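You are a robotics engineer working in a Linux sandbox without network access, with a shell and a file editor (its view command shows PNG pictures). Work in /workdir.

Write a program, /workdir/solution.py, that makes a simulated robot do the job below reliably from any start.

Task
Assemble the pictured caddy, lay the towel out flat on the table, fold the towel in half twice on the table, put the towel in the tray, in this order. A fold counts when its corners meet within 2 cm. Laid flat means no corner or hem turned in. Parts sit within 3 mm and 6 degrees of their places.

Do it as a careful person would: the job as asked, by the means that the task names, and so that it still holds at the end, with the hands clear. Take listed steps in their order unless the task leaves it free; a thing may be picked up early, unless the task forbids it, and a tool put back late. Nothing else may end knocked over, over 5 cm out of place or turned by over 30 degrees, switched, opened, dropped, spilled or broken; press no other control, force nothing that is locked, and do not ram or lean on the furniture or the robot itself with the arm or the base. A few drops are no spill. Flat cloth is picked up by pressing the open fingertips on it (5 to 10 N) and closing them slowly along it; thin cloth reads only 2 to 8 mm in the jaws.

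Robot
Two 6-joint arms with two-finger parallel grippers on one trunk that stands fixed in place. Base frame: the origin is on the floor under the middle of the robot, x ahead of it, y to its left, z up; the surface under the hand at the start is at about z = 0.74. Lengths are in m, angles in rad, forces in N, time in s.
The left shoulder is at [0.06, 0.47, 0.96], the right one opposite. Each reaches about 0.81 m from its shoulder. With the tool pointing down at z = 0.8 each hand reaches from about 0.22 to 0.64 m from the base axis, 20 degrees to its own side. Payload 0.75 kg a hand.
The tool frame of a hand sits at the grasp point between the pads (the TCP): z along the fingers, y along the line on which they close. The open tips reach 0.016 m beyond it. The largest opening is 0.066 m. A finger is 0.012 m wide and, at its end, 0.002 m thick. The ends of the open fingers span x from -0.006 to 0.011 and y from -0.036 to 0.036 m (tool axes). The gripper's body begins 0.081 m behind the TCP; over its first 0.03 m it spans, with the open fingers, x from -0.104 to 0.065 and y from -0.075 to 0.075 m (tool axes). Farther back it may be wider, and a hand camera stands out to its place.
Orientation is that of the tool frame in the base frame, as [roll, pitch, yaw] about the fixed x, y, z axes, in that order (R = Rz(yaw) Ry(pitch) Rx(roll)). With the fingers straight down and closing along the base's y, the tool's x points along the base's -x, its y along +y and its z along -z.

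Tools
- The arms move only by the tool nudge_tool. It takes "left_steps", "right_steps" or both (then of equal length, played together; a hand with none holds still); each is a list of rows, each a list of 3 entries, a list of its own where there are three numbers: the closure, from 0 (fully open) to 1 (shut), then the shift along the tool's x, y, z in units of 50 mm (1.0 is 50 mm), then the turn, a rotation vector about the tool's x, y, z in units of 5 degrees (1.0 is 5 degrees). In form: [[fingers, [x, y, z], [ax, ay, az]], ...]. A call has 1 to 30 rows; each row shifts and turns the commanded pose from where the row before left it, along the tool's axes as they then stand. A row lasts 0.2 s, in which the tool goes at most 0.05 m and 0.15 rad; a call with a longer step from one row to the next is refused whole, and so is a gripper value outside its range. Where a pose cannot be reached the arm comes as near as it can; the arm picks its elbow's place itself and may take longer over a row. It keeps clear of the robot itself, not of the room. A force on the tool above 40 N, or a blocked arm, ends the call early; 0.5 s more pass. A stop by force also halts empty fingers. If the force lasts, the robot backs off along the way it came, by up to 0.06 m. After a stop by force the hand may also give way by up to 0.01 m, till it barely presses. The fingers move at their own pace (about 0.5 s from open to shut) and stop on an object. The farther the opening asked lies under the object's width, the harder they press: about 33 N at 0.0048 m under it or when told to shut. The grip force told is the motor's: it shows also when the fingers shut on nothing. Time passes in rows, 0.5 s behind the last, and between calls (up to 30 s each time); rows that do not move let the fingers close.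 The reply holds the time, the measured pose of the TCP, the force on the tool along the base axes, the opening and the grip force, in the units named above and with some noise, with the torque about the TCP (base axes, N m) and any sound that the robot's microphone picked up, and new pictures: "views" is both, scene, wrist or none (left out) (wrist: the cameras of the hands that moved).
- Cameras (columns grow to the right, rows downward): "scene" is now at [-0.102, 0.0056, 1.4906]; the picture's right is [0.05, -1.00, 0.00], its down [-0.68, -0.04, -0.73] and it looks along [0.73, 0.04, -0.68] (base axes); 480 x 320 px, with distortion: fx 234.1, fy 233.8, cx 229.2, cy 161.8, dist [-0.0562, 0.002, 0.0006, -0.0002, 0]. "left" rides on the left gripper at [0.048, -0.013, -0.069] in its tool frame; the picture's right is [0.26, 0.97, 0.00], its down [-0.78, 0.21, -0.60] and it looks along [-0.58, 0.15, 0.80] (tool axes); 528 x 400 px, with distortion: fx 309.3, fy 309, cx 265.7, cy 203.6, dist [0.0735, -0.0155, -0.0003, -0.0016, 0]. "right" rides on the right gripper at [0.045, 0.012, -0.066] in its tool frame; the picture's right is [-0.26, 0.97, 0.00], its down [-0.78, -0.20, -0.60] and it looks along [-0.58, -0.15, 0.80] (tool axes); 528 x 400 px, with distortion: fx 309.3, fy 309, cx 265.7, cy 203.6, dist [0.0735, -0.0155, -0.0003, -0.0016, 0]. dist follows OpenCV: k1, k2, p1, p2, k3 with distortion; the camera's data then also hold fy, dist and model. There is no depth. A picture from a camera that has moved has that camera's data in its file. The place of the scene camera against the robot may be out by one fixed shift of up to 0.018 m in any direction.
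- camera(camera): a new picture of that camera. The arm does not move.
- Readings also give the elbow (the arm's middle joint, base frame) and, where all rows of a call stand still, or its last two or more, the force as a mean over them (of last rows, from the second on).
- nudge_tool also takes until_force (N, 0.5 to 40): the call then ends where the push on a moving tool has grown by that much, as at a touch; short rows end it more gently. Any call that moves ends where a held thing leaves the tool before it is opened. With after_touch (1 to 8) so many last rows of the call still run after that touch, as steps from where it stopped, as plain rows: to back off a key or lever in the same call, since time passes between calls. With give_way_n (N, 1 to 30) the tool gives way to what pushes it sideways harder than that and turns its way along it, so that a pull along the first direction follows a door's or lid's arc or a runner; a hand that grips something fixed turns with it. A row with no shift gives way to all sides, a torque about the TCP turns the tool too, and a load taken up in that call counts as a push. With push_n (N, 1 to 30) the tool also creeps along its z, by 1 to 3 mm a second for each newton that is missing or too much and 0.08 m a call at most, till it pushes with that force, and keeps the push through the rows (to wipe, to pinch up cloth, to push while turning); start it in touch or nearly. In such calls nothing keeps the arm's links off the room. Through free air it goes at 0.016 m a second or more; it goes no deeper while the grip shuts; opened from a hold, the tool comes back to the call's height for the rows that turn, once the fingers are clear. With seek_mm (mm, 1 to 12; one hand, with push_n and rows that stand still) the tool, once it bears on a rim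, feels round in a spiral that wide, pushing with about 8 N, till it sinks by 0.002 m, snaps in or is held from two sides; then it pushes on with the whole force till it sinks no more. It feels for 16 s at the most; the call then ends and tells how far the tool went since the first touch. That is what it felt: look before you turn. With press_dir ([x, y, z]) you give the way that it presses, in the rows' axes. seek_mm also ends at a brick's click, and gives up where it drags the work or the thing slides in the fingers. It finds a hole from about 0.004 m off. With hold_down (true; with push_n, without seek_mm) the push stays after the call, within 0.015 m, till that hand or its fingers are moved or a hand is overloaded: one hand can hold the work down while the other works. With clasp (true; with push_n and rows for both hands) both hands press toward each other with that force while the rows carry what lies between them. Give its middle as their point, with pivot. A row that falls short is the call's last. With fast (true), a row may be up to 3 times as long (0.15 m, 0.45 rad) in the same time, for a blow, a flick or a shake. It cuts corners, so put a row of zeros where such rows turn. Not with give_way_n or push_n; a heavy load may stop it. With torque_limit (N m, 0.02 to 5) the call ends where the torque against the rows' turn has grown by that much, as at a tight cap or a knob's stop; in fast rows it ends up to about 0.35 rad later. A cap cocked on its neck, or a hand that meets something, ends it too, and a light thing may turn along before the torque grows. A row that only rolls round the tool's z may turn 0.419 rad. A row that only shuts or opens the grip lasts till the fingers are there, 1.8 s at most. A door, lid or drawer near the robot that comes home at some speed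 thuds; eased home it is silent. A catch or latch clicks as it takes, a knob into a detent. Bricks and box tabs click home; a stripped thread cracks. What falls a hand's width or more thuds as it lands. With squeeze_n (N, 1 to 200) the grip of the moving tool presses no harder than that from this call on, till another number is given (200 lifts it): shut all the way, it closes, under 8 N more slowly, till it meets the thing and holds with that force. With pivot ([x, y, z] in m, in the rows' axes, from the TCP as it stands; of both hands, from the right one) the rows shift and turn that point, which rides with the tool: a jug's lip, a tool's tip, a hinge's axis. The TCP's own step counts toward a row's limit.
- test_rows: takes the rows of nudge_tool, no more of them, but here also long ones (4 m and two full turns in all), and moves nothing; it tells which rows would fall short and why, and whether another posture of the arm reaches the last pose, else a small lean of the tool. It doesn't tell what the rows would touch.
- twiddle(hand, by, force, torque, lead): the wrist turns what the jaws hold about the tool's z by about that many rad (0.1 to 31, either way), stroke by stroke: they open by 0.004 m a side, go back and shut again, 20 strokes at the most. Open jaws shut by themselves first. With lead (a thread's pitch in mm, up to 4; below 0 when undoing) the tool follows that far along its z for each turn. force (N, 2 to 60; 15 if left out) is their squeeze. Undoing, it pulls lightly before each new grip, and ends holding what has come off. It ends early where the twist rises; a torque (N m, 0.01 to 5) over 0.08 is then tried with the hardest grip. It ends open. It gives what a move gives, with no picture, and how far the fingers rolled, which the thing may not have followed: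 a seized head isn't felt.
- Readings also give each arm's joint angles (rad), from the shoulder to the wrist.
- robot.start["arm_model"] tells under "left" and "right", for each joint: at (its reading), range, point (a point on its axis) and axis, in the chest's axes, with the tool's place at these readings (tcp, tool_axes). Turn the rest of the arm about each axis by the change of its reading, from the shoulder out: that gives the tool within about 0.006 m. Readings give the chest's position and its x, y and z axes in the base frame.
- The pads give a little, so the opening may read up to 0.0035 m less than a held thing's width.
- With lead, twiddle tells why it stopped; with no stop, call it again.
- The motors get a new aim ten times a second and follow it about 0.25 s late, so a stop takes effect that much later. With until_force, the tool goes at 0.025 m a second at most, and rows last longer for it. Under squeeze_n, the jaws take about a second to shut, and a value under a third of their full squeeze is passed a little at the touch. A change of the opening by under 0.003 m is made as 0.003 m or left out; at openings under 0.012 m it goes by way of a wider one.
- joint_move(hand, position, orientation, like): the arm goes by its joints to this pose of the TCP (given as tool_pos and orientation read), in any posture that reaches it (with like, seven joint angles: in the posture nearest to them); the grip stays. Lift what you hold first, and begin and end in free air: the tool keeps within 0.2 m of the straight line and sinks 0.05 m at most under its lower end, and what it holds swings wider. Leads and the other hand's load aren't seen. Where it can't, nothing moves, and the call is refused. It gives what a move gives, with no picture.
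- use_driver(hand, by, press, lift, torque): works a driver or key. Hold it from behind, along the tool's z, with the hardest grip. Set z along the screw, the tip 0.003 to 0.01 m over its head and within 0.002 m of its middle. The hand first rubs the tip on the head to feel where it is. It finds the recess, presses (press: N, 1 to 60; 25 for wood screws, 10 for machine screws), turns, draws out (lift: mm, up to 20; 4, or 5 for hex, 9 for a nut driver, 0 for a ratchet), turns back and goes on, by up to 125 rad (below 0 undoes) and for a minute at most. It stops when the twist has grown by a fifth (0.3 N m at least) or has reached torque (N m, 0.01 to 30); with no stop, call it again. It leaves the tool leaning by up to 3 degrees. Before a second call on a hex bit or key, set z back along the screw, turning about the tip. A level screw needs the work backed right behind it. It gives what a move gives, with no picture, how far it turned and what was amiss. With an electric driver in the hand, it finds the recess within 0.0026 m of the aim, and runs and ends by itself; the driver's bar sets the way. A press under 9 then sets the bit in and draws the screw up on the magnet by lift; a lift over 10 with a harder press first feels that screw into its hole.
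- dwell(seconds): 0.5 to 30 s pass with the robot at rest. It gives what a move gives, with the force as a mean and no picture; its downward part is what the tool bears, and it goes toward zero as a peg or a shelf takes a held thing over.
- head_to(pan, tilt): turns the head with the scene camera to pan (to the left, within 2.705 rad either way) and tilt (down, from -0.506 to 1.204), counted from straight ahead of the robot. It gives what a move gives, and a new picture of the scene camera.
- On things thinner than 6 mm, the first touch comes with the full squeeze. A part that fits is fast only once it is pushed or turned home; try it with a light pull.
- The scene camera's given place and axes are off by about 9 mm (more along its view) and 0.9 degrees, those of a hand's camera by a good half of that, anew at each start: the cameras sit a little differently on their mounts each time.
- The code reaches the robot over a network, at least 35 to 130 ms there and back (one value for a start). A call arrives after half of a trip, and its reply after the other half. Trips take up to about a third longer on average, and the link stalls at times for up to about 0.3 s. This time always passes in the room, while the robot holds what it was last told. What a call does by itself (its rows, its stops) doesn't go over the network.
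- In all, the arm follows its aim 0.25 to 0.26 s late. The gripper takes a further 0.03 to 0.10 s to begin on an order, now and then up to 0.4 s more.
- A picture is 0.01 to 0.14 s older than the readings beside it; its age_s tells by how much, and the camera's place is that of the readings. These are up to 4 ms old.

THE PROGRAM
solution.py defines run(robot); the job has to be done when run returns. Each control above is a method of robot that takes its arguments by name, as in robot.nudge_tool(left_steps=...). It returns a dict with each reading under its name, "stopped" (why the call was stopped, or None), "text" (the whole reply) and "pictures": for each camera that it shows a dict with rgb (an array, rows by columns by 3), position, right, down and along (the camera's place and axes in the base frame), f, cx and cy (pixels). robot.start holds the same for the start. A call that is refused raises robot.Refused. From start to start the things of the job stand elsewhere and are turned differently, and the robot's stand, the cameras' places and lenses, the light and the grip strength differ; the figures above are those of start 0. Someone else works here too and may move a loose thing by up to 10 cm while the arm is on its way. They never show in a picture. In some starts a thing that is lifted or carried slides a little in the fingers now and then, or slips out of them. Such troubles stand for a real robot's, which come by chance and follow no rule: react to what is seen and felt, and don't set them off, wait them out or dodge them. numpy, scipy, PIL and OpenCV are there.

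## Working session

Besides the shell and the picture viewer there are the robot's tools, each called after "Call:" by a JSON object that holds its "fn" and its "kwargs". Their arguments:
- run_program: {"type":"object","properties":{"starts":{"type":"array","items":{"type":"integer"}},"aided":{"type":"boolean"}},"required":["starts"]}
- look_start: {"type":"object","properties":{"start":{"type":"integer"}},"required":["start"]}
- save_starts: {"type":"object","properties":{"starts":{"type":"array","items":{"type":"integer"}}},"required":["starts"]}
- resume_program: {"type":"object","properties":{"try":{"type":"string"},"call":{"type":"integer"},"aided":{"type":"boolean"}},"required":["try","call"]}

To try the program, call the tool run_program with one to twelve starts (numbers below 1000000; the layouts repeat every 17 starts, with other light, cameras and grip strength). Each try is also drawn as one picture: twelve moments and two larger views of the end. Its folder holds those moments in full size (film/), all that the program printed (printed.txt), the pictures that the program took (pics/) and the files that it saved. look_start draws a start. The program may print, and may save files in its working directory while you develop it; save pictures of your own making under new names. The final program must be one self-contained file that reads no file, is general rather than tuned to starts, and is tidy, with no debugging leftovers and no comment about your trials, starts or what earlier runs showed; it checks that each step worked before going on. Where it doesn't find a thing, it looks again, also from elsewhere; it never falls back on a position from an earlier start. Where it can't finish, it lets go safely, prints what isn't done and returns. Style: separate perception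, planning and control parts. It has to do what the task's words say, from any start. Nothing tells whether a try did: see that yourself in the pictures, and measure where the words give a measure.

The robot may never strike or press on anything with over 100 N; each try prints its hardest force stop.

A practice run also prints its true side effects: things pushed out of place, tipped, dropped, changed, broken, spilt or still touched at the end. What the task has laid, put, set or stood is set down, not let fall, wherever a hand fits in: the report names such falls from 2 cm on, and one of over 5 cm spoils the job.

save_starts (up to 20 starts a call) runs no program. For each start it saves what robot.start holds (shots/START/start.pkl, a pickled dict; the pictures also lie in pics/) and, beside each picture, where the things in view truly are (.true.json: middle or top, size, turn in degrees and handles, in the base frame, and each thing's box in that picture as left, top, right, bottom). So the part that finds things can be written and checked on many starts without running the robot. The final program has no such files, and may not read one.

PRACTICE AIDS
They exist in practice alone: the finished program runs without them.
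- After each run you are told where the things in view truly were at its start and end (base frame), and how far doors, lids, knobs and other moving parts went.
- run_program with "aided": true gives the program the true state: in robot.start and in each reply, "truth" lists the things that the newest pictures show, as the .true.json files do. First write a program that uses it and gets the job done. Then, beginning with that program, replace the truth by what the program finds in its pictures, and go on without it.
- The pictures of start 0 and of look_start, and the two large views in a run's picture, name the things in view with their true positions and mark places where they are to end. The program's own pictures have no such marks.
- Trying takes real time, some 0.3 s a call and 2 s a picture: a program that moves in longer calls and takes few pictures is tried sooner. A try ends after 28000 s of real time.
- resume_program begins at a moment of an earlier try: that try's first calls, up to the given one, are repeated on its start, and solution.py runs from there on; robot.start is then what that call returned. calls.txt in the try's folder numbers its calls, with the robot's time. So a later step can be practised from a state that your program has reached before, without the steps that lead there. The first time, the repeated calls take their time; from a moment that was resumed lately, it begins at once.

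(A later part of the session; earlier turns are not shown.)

```bash
cd /workdir; ls; ls src dev dev/exp; wc -l src/*
```

```text
dev
pics
runs
shots
solution.py
src
start0
view
dev:
D7.pkl
P.pkl
__pycache__
a.txt
an1.py
an1c.py
an2.py
an3.py
an4.py
an5.py
an6.py
an7.py
build.py
cache
cal2_007_start0.pkl
cal2_007_start10.pkl
cal2_007_start18.pkl
cal2_007_start8.pkl
cal_003_start0.pkl
cal_004_start5.pkl
col.py
d.py
e.py
ex.py
exp
fake.py
fing.pkl
fing.py
fing2.py
fit0.py
fit1.py
fit2.py
g.py
last.py
lib.py
mont.py
n.sh
sc.py
src_020
sub.py
t.py
t10.py
t11.py
t12.py
t13.py
t14.py
t15.py
t16.py
t17.py
t18.py
t19.py
t2.py
t20.py
t3.py
t4.py
t5.py
t6.py
t7.py
t8.py
t9.py
tw.py
wrap.py
x.py

dev/exp:
cal0.py
cal1.py
e1.py
e2.py
p1.py
t1.py
t2.py
t3.py
t4.py
t5.py
t6.py
w1.py
w2.py
w3.py
w4.py

src:
00_head.py
10_geometry.py
20_fit.py
22_things.py
24_cloth.py
30_planning.py
32_lane.py
40_control.py
42_cloth.py
50_task.py
54_towel.py
   25 src/00_head.py
  170 src/10_geometry.py
  362 src/20_fit.py
  124 src/22_things.py
  194 src/24_cloth.py
  136 src/30_planning.py
   22 src/32_lane.py
  242 src/40_control.py
   92 src/42_cloth.py
   63 src/50_task.py
  362 src/54_towel.py
 1792 total
```

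```bash
cd /workdir; cat src/00_head.py src/10_geometry.py src/20_fit.py
```

```text
"""Assemble the sink caddy, lay the towel flat, fold it twice and put it in the tray.

The program has five parts: geometry, perception, planning, control and the task itself.
All poses are 4 x 4 matrices in the base frame; lengths are in m, angles in rad.
"""
import contextlib
import itertools

import cv2
import numpy as np
from scipy.ndimage import gaussian_filter1d, minimum_filter1d
from scipy.spatial.transform import Rotation

TABLE = 0.74        # height of the table top
FINGER_TIP = 0.016  # from the TCP to the ends of the fingers
OPENING = 0.066     # largest opening of a gripper
UP = np.array([0.0, 0.0, 1.0])


class Failure(Exception):
    """A step of the job did not work."""


class Stopped(Failure):
    """A move ended early."""
# ======================================================================================
# Geometry: poses and the kinematics of the arms
# ======================================================================================

def unit(vector):
    vector = np.asarray(vector, float)
    return vector / np.maximum(np.linalg.norm(vector, axis=-1, keepdims=True), 1e-12)


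def length(vector):
    return float(np.linalg.norm(vector))


def wrap(angle, period=2 * np.pi):
    return (angle + period / 2) % period - period / 2


def heading(angle):
    return np.array([np.cos(angle), np.sin(angle), 0.0])


def bearing(vector):
    return float(np.arctan2(vector[1], vector[0]))


def point(xy, z):
    return np.array([xy[0], xy[1], z], float)


def rot_y(angle):
    c, s = np.cos(angle), np.sin(angle)
    return np.array([[c, 0, s], [0, 1, 0], [-s, 0, c]])


def rot_z(angle):
    c, s = np.cos(angle), np.sin(angle)
    return np.array([[c, -s, 0], [s, c, 0], [0, 0, 1]])


def turn(vector):
    return cv2.Rodrigues(np.array(vector, float))[0]


def turn_vector(rotation):
    return cv2.Rodrigues(np.ascontiguousarray(rotation))[0].ravel()


def pose(rotation=np.eye(3), position=(0, 0, 0)):
    matrix = np.eye(4)
    matrix[:3, :3], matrix[:3, 3] = rotation, position
    return matrix


def small_pose(values):
    """The pose for a rotation vector followed by a shift."""
    return pose(turn(values[:3]), values[3:])


def inverse(frame):
    return pose(frame[:3, :3].T, -frame[:3, :3].T @ frame[:3, 3])


def apply(frame, points):
    return np.asarray(points, float) @ frame[:3, :3].T + frame[:3, 3]


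def shifted(frame, shift):
    return pose(frame[:3, :3], frame[:3, 3] + shift)


def separation(a, b):
    """Distance and angle between two poses."""
    return length(a[:3, 3] - b[:3, 3]), length(turn_vector(a[:3, :3].T @ b[:3, :3]))


def blend(a, b, share):
    rotation = a[:3, :3] @ turn(share * turn_vector(a[:3, :3].T @ b[:3, :3]))
    return pose(rotation, a[:3, 3] + share * (b[:3, 3] - a[:3, 3]))


def pointing_down(yaw, lean=0.0, toward=0.0):
    """Tool rotation with the fingers down, closing across the heading `yaw`; the fingers are
    then tipped by `lean` to point toward the heading `toward`."""
    return turn(lean * heading(toward - np.pi / 2)) @ rot_z(yaw) @ np.diag([-1.0, 1.0, -1.0])


UPPER_ARM = np.array([0.06, 0.0, 0.3])
FOREARM = 0.3
WRIST_TO_TCP = 0.1997
JOINT_LOW = np.array([-3.0, -1.78, 0.06, -2.95, -1.78, -2.98])
JOINT_HIGH = np.array([3.0, 1.19, 3.07, 2.95, 2.16, 2.98])
FULL_STRETCH = 0.602  # longest distance from shoulder to wrist that is used


def links(joints):
    """Rotations of the upper arm, forearm and tool; places of the elbow, wrist and TCP."""
    upper = rot_z(joints[0]) @ rot_y(joints[1])
    fore = upper @ rot_y(joints[2])
    tool = fore @ rot_z(joints[3]) @ rot_y(joints[4]) @ rot_z(joints[5])
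    elbow = upper @ UPPER_ARM
    wrist = elbow + FOREARM * fore[:, 2]
    return (upper, fore, tool), (elbow, wrist, wrist + WRIST_TO_TCP * tool[:, 2])


def forward(joints):
    """The tool's pose, seen from the shoulder."""
    rotations, places = links(joints)
    return pose(rotations[2], places[2])


def backward(tool, near=None, stretch=FULL_STRETCH):
    """Joint angles for a tool pose seen from the shoulder, or None if it is too far."""
    wrist = tool[:3, 3] - WRIST_TO_TCP * tool[:3, 2]
    span, upper = length(wrist), length(UPPER_ARM)
    if not 0.12 < span < stretch:
        return None
    waist, slope = bearing(wrist), np.arccos(wrist[2] / span)
    shoulder = (slope - np.arccos((upper**2 + span**2 - FOREARM**2) / (2 * upper * span))
                - np.arctan2(UPPER_ARM[0], UPPER_ARM[2]))
    fore = slope + np.arccos((FOREARM**2 + span**2 - upper**2) / (2 * FOREARM * span))
    m = (rot_z(waist) @ rot_y(fore)).T @ tool[:3, :3]
    joints = np.array([waist, shoulder, fore - shoulder, np.arctan2(m[1, 2], m[0, 2]),
                       np.arccos(np.clip(m[2, 2], -1, 1)), np.arctan2(m[2, 1], -m[2, 0])])
    if near is None:
        return joints
    flipped = joints * [1, 1, 1, 1, -1, 1] + [0, 0, 0, np.pi, 0, np.pi]
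    return near + min((wrap(q - near) for q in (joints, flipped)), key=length)


def joint_axes(joints):
    """Each joint's axis and a point on it, seen from the shoulder."""
    (upper, fore, tool), (elbow, wrist, _) = links(joints)
    axes = [UP, upper[:, 1], upper[:, 1], fore[:, 2], (fore @ rot_z(joints[3]))[:, 1], tool[:, 2]]
    return np.array(axes), np.array([np.zeros(3), np.zeros(3), elbow, wrist, wrist, wrist])


class Unknown:
    """Some numbers that are estimated from pictures, expected within `spread` of zero."""

    def __init__(self, *spread):
        self.spread = np.array(spread, float)
        self.value = np.zeros(len(spread))


class ArmModel:
    """Where an arm's tool and camera truly are for given readings of its joints."""

    def __init__(self, side):
        self.shoulder = pose(position=(0.06, 0.47 if side == "left" else -0.47, 0.96))
        self.offsets = Unknown(0.01, 0.04, 0.04, 0.08, 0.05, 0.05)
        self.stand = Unknown(0.02, 0.02, 0.02, 0.006, 0.006, 0.012)
        self.mount = Unknown(0.01, 0.01, 0.008, 0.006, 0.006, 0.012)
        self.unknowns = [self.offsets, self.stand, self.mount]
        self.floor = lambda places: TABLE + 0.04  # the heights above which the gripper's body has to stay

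    def base(self):
        return self.shoulder @ small_pose(self.stand.value)

    def tool(self, joints):
        return self.base() @ forward(joints + self.offsets.value)

    def solve(self, tool, near=None):
        """Joint readings that bring the tool to this pose, or None if there are none."""
        offsets = self.offsets.value
        joints = backward(inverse(self.base()) @ tool, None if near is None else near + offsets)
        if joints is None:
            return None
        joints = joints - offsets
        usable = ((joints > JOINT_LOW) & (joints < JOINT_HIGH)).all()
        return joints if usable and length(links(joints)[1][1]) < FULL_STRETCH else None
# ======================================================================================
# Perception: pictures, and fitting shapes of known size to their edges
# ======================================================================================

FINE = 4  # searches that reach no more pixels than this go by any edge, wider ones by colour
WOOD, WHITE = (0.0, 0.0), (-0.2, -0.27)  # colours, counted from that of the table top
TEAL, OLIVE, YELLOW = (-0.95, -0.18), (-0.27, 0.2), (-0.12, 0.11)


def tones(rgb):
    """Per pixel: two log colour ratios, which hardly change with the light, and log brightness."""
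    logs = np.log(rgb + 8)
    return np.dstack([logs[..., 0] - logs[..., 1], logs[..., 1] - logs[..., 2], logs.mean(2)])


def sample(image, pixels):
    pixels = np.asarray(pixels, np.float32)
    return cv2.remap(image, pixels[..., 0], pixels[..., 1], cv2.INTER_LINEAR,
                     borderMode=cv2.BORDER_REPLICATE)


def lookup(mask, pixels, outside=False):
    """The values of a mask at the pixels nearest to the given ones."""
    column, row = np.moveaxis(np.clip(np.round(pixels), -1, 9999).astype(int), -1, 0)
    inside = (column >= 0) & (row >= 0) & (column < mask.shape[1]) & (row < mask.shape[0])
    return np.where(inside, mask[row * inside, column * inside], outside)


def disc(radius):
    return cv2.getStructuringElement(cv2.MORPH_ELLIPSE, (2 * radius + 1, 2 * radius + 1))


def grown(mask, radius):
    return cv2.dilate(mask.astype(np.uint8), disc(radius)) > 0


def shrunk(mask, radius):
    return cv2.erode(mask.astype(np.uint8), disc(radius)) > 0


def fill_hull(image, pixels, value=1):
    hull = cv2.convexHull(np.round(np.clip(pixels, -4000, 4000)).astype(np.int32))
    cv2.fillConvexPoly(image, hull, value)


class Camera:
    """A camera's lens, its colour cast and the error of its mount."""

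    def __init__(self, picture, model=None, joints=None, width=None):
        self.model = model
        self.seat = stated_pose(picture)  # on the tool, or in the room for the scene camera
        self.mount = Unknown(0.02, 0.02, 0.02, 0.012, 0.012, 0.018)
        if model:
            self.seat, self.mount = inverse(model.tool(joints)) @ self.seat, model.mount
        self.focal = np.array([picture["f"], picture["fy"]])
        self.centre = np.array([picture["cx"], picture["cy"]])
        self.distortion = np.array(picture["dist"], float)
        self.wood = np.zeros(3, np.float32)
        self.wood = wood_tone(View(self, picture, joints, width))

    def pose(self):
        return self.seat @ small_pose(self.mount.value)

    def project(self, local):
        x, y = np.moveaxis(local[..., :2] / np.maximum(local[..., 2:], 1e-3), -1, 0)
        k1, k2, p1, p2, _ = self.distortion
        r2 = np.minimum(x * x + y * y, 2.5)
        gain = 1 + k1 * r2 + k2 * r2 * r2
        bent = [x * gain + 2 * p1 * x * y + p2 * (r2 + 2 * x * x),
                y * gain + 2 * p2 * x * y + p1 * (r2 + 2 * y * y)]
        return np.stack(bent, -1) * self.focal + self.centre

    def rays(self, pixels):
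        plain = (np.asarray(pixels, float).reshape(-1, 1, 2) - self.centre) / self.focal
        flat = cv2.undistortPoints(plain, np.eye(3), self.distortion).reshape(-1, 2)
        return unit(np.c_[flat, np.ones(len(flat))])


def stated_pose(picture):
    """The camera's pose as the robot reports it."""
    u, _, v = np.linalg.svd(np.column_stack([picture[k] for k in ("right", "down", "along")]))
    return pose(u @ v, picture["position"])


def finger_lines(camera_side, side):
    """The back, end and inner edge of one finger as its hand's camera sees them: three lines
    in the tool frame, with y counted from the pad."""
    if side == camera_side:
        corner, end, back = [9.8, 2.2, 13.4], [[9.8, 0.9, 13.4], [-0.3, 0.9, 13.9]], [0.193, 0.456, -1]
    else:
        corner, end, back = [8.9, 0.2, 15.3], [[8.9, -0.7, 15.3], [-1.4, -0.7, 15.1]], [0.221, 0.367, -1]
    corner, end, back, inner = np.array(corner), np.array(end), np.array(back), np.array([-0.345, 0.093, -1])
    return [np.array(line) * [1, side, 1] / 1000 for line in
            ([corner + 30 * back, corner + 2 * back], end, [end[1] + 2 * inner, end[1] + 35 * inner])]


class View:
    """One picture. Its pose follows the calibration of the camera that took it."""

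    def __init__(self, camera, picture, joints=None, width=None):
        self.camera, self.joints, self.width = camera, joints, width
        self.rgb = picture["rgb"]
        self.smooth = cv2.GaussianBlur(self.rgb.astype(np.float32), (0, 0), 0.8)
        self.tones = tones(self.smooth) - camera.wood
        if camera.wood.any():
            self.tones[(self.smooth[..., 0] > 248) & (self.smooth[..., 2] > 200), :2] = WHITE  # overexposed
        self.clear = self.unhidden()

    def tool(self):
        return np.eye(4) if self.joints is None else self.camera.model.tool(self.joints)

    def pose(self):
        return self.tool() @ self.camera.pose()

    def eye(self):
        return self.pose()[:3, 3]

    def project(self, points):
        """Pixels of points in the base frame; those behind the camera land far outside."""
        local = apply(inverse(self.pose()), points)
        return np.where(local[..., 2:] > 0.005, self.camera.project(local), -1e4)

    def rays(self, pixels):
        return self.camera.rays(pixels) @ self.pose()[:3, :3].T

    def on_level(self, pixels, z):
        rays, eye = self.rays(pixels), self.eye()
        return eye + rays * ((z - eye[2]) / np.minimum(rays[:, 2:], -1e-6))

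    def unhidden(self):
        """Mask of the pixels that show neither the black arms nor this hand's fingers."""
        value = cv2.GaussianBlur(self.rgb.max(2), (0, 0), 1.0)
        dark = (value < 0.27 * np.percentile(value, 90)) & (self.tones[..., 0] > -0.5)
        hidden = grown(shrunk(dark, 2 if self.joints is None else 5), 2 if self.joints is None else 5)
        hidden = hidden.astype(np.uint8)
        if self.joints is not None:
            for side in (1, -1):
                back, end, inner = finger_lines(np.sign(self.camera.seat[1, 3]), side)
                points = np.vstack([back, end, inner, 2 * back[0] - back[1], 2 * inner[1] - inner[0]])
                fill_hull(hidden, self.project(apply(self.tool(), points + [0, side * self.width / 2, 0])))
        hidden[[0, 1, -1]] = hidden[:, [0, -1]] = 1
        return ~grown(hidden, 2 if self.joints is None else 4)

    def likeness(self, colour, tolerance):
        """From 1 where a pixel has this colour to 0 where it is far from it."""
        offset = (self.tones[..., :2] - np.float32(colour)) / tolerance
        return np.exp(-0.5 * (offset**2).sum(2))


def wood_tone(view):
    """The colour of the table top in this picture: the commonest warm colour on it."""
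    grid = np.stack(np.meshgrid(np.arange(0.33, 0.75, 0.005), np.arange(-0.9, 0.36, 0.005), [TABLE]), -1)
    pixels = view.project(grid.reshape(-1, 3))
    colours = sample(view.tones, pixels[lookup(view.clear, pixels)][None])[0, :, :2]
    centre = np.median(colours[colours[:, 0] > np.percentile(colours[:, 0], 70)], 0)
    for _ in range(4):
        centre = colours[np.linalg.norm(colours - centre, axis=1) < 0.1].mean(0)
    return np.float32([*centre, 0])


class Shape:
    """A thing's form: convex solids that make its outline, and rims that show inside it."""

    def __init__(self, colour, solids, rims=()):
        self.colour, self.solids, self.rims = colour, solids, rims

    def foreign(self, colours):
        """How unlike this thing some colours are; a thing without a colour is black."""
        if self.colour is None:
            return np.maximum(colours[..., 2], 4.0)
        return np.linalg.norm(colours[..., :2] - self.colour, axis=-1)


class Body:
    """A shape at a pose, in the room or (held) in the frame of the tool that looks at it."""

    RESTING = (1e-5, 1e-5, 0.3, 0.03, 0.03, 1e-6)
    FREE = (0.15, 0.15, 0.3, 0.02, 0.02, 0.01)

    def __init__(self, shape, origin, spread=RESTING, held=False):
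        self.shape, self.origin, self.held = shape, origin, held
        self.error = Unknown(*spread)
        self.support = 0.0

    def pose(self, view=None):
        frame = self.origin @ small_pose(self.error.value)
        return view.tool() @ frame if self.held and view else frame

    def fixed(self):
        return Body(self.shape, self.pose(), (1e-6,) * 6)

    def may_show(self, view):
        """Mask of the pixels at which this body can be seen."""
        return view.clear

    @property
    def place(self):
        return self.pose()[:3, 3]

    @property
    def yaw(self):
        return bearing(self.pose()[:3, 0])


class Finger(Body):
    """One finger of a hand, as seen by that hand's camera."""

    def __init__(self, view, side):
        lines = [line[::-side] for line in finger_lines(np.sign(view.camera.seat[1, 3]), side)]
        super().__init__(Shape(None, [], lines), np.eye(4), (0.003,) * 3 + (0.0002,) * 3, held=True)
        self.camera, self.side = view.camera, side

    def pose(self, view=None):
        return super().pose(view) @ pose(position=(0, self.side * view.width / 2, 0))

    def may_show(self, view):
        return np.full(view.clear.shape, view.camera is self.camera)


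def spaced(line, pixels, spacing):
    """Evenly spaced points along a line in space whose vertices show at these pixels."""
    run = np.r_[0, np.cumsum(np.minimum(np.linalg.norm(np.diff(pixels, axis=0), axis=1), 900))]
    stations = np.arange(spacing / 2, run[-1] - 0.5, spacing)
    return tuple(np.stack([np.interp(stations + ahead, run, c) for c in line.T], -1) for ahead in (0, 0.5))


class Edges:
    """The edges of one body that a view should show, and where they are found in it."""

    def __init__(self, view, body, others, spacing):
        self.view, self.body = view, body
        frame = body.pose(view)
        to_camera = inverse(view.pose()) @ frame
        cover = np.zeros(view.clear.shape, np.uint8)
        for other in others:
            if other is not body and self.covers(other):
                for solid in other.shape.solids:
                    pixels = view.project(apply(other.pose(view), solid))
                    if (pixels > -1e4).all():
                        fill_hull(cover, pixels)
        free = body.may_show(view) & ~grown(cover, 3)
        own = np.zeros_like(cover)
        lines = [(line, False) for line in body.shape.rims]
        for solid in body.shape.solids:
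            local = apply(to_camera, solid)
            if (local[:, 2] > 0.005).all():
                fill_hull(own, view.camera.project(local))
                order = cv2.convexHull(np.float32(local[:, :2] / local[:, 2:]), returnPoints=False)[:, 0]
                lines.append((solid[np.r_[order, order[0]]], True))
        if not body.shape.solids:
            lines = [(line, True) for line in body.shape.rims]
        found = [(np.zeros((0, 3)), np.zeros((0, 2)), np.zeros((0, 2)), np.zeros(0, bool))]
        for line, outline in lines:
            points, ahead = spaced(line, view.project(apply(frame, line)), spacing)
            pixels = view.project(apply(frame, points))
            along = unit(view.project(apply(frame, ahead)) - pixels)
            normals = np.c_[along[:, 1], -along[:, 0]]
            at_outline = ~lookup(own > 0, pixels + 2 * normals) | (not outline) & ~lookup(own > 0, pixels - 2 * normals)
            keep = lookup(free, pixels) & (at_outline == outline)
            found.append((points[keep], pixels[keep], normals[keep], np.full(keep.sum(), outline)))
        self.points, self.pixels, self.normals, self.outline = map(np.concatenate, zip(*found))
        self.free = free

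    def covers(self, other):
        """Whether the other body is the one in front where the two overlap in the picture."""
        if not (other.shape.solids and self.body.shape.solids):
            return not self.body.held
        view, eye = self.view, self.view.eye()
        ranges = []
        for body in (other, self.body):
            points = apply(body.pose(view), np.vstack(body.shape.solids))
            ranges.append((points[:, 2].min(), points[:, 2].max(), length(points.mean(0) - eye)))
        (low, high, far), (own_low, own_high, own_far) = ranges
        if low > own_low + 0.003 or own_low > low + 0.003:
            return low > own_low or (high > own_high + 0.003 and far < own_far)
        return high > own_high + 0.01 or far < own_far

    def search(self, reach):
        """Moves each point to the best edge within `reach` pixels across it."""
        self.weights = np.zeros(len(self.points))
        if not len(self.points):
            return self
        steps = np.arange(-reach - 1.5, reach + 1.6, 0.5)
        across = self.pixels[:, None] + steps[:, None] * self.normals[:, None]
        along = self.normals[:, None, ::-1] * [1, -1]
        if reach > FINE:
            profile = sum(sample(self.view.tones, across + k * along) for k in (-1.5, 0, 1.5)) / 3
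            foreign = self.body.shape.foreign(profile)
            change = (foreign[:, 2:] - foreign[:, :-2]) * self.outline[:, None]
        else:
            profile = sum(sample(self.view.smooth, across + k * along) for k in (-1.5, 0, 1.5))
            slope = (profile[:, 2:] - profile[:, :-2]) / (profile.mean((1, 2), keepdims=True) + 40)
            grey = slope.mean(2, keepdims=True)
            change = np.linalg.norm(0.4 * grey + 1.2 * (slope - grey), axis=2)
        before, middle, after = change[:, :-2], change[:, 1:-1], change[:, 2:]
        steps, across = steps[2:-2], across[:, 2:-2]
        peaks = (middle > before) & (middle >= after) & (middle > 0.015) & lookup(self.free, across)
        merit = peaks * np.sqrt(np.clip(middle, 0, 0.15)) * np.exp(-0.8 * (steps / reach)**2)
        best = np.arange(len(merit)), merit.argmax(1)
        bend = np.minimum(before[best] - 2 * middle[best] + after[best], -1e-6)
        offset = steps[best[1]] + np.clip(0.25 * (before[best] - after[best]) / bend, -0.25, 0.25)
        self.pixels = self.pixels + offset[:, None] * self.normals
        self.weights = peaks[best] * np.clip(middle[best] / 0.06, 0, 1)
        return self

    def relative(self):
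        return inverse(self.view.pose()) @ self.body.pose(self.view)

    def residuals(self):
        seen = self.view.camera.project(apply(self.relative(), self.points))
        return ((seen - self.pixels) * self.normals).sum(1)

    def slopes(self, unknowns):
        """Derivatives of the residuals by the numbers in these unknowns."""
        camera, relative, step = self.view.camera, self.relative(), 1e-5
        local = apply(relative, self.points)
        seen = camera.project(local)
        pull = np.stack([((camera.project(local + step * axis) - seen) * self.normals).sum(1)
                         for axis in np.eye(3)], 1) / step
        back = inverse(relative)
        involved = [self.body.error, camera.mount] + (camera.model.unknowns if camera.model else [])
        twists = []
        for unknown in unknowns:
            for i in range(len(unknown.value)):
                motion = np.eye(4)
                if unknown in involved:
                    unknown.value[i] += step
                    motion = self.relative() @ back
                    unknown.value[i] -= step
                twists.append([motion[2, 1], motion[0, 2], motion[1, 0], *motion[:3, 3]])
        return np.c_[np.cross(local, pull), pull] @ np.array(twists).T / step


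def fit(views, bodies, reaches, others=(), calibrate=()):
    """Moves the bodies, and the unknowns in `calibrate`, till their edges lie on those in the
    views. Each body's `support` then tells the share of its edges that was found there."""
    unknowns = [body.error for body in bodies] + list(calibrate)
    spread = np.concatenate([unknown.spread for unknown in unknowns])
    everything = list(bodies) + list(others)
    for reach in reaches:
        spacing = 5 if reach <= 6 else 9
        matches = [Edges(view, body, everything, spacing).search(reach) for view in views for body in bodies]
        useful = [edges for edges in matches if edges.weights.any()]
        if not useful:
            break
        slopes = np.vstack([edges.slopes(unknowns) for edges in useful]) * spread
        weights = np.concatenate([edges.weights for edges in useful])
        residuals = np.concatenate([edges.residuals() for edges in useful])
        values = np.concatenate([unknown.value for unknown in unknowns]) / spread
        noise, change = max(reach / 4, 0.6), np.zeros(len(values))
        for scale in (2 * noise, 1.5 * noise, noise, noise):
            trust = weights / (1 + ((residuals + slopes @ change) / scale)**2) / (2 * noise)**2
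            change = -np.linalg.solve(slopes.T @ (slopes * trust[:, None]) + np.eye(len(values)),
                                      slopes.T @ (trust * residuals) + values)
        for unknown, part in zip(unknowns, np.split(change * spread, np.cumsum([len(u.value) for u in unknowns]))):
            unknown.value += part
    for body in bodies:
        own = [edges for edges in matches if edges.body is body and len(edges.points)]
        hits = [(np.abs(edges.residuals()) < 1.3) & (edges.weights > 0) for edges in own]
        hits = np.concatenate(hits + [np.zeros(5, bool)])
        body.support = float(hits.mean())
    return matches
```

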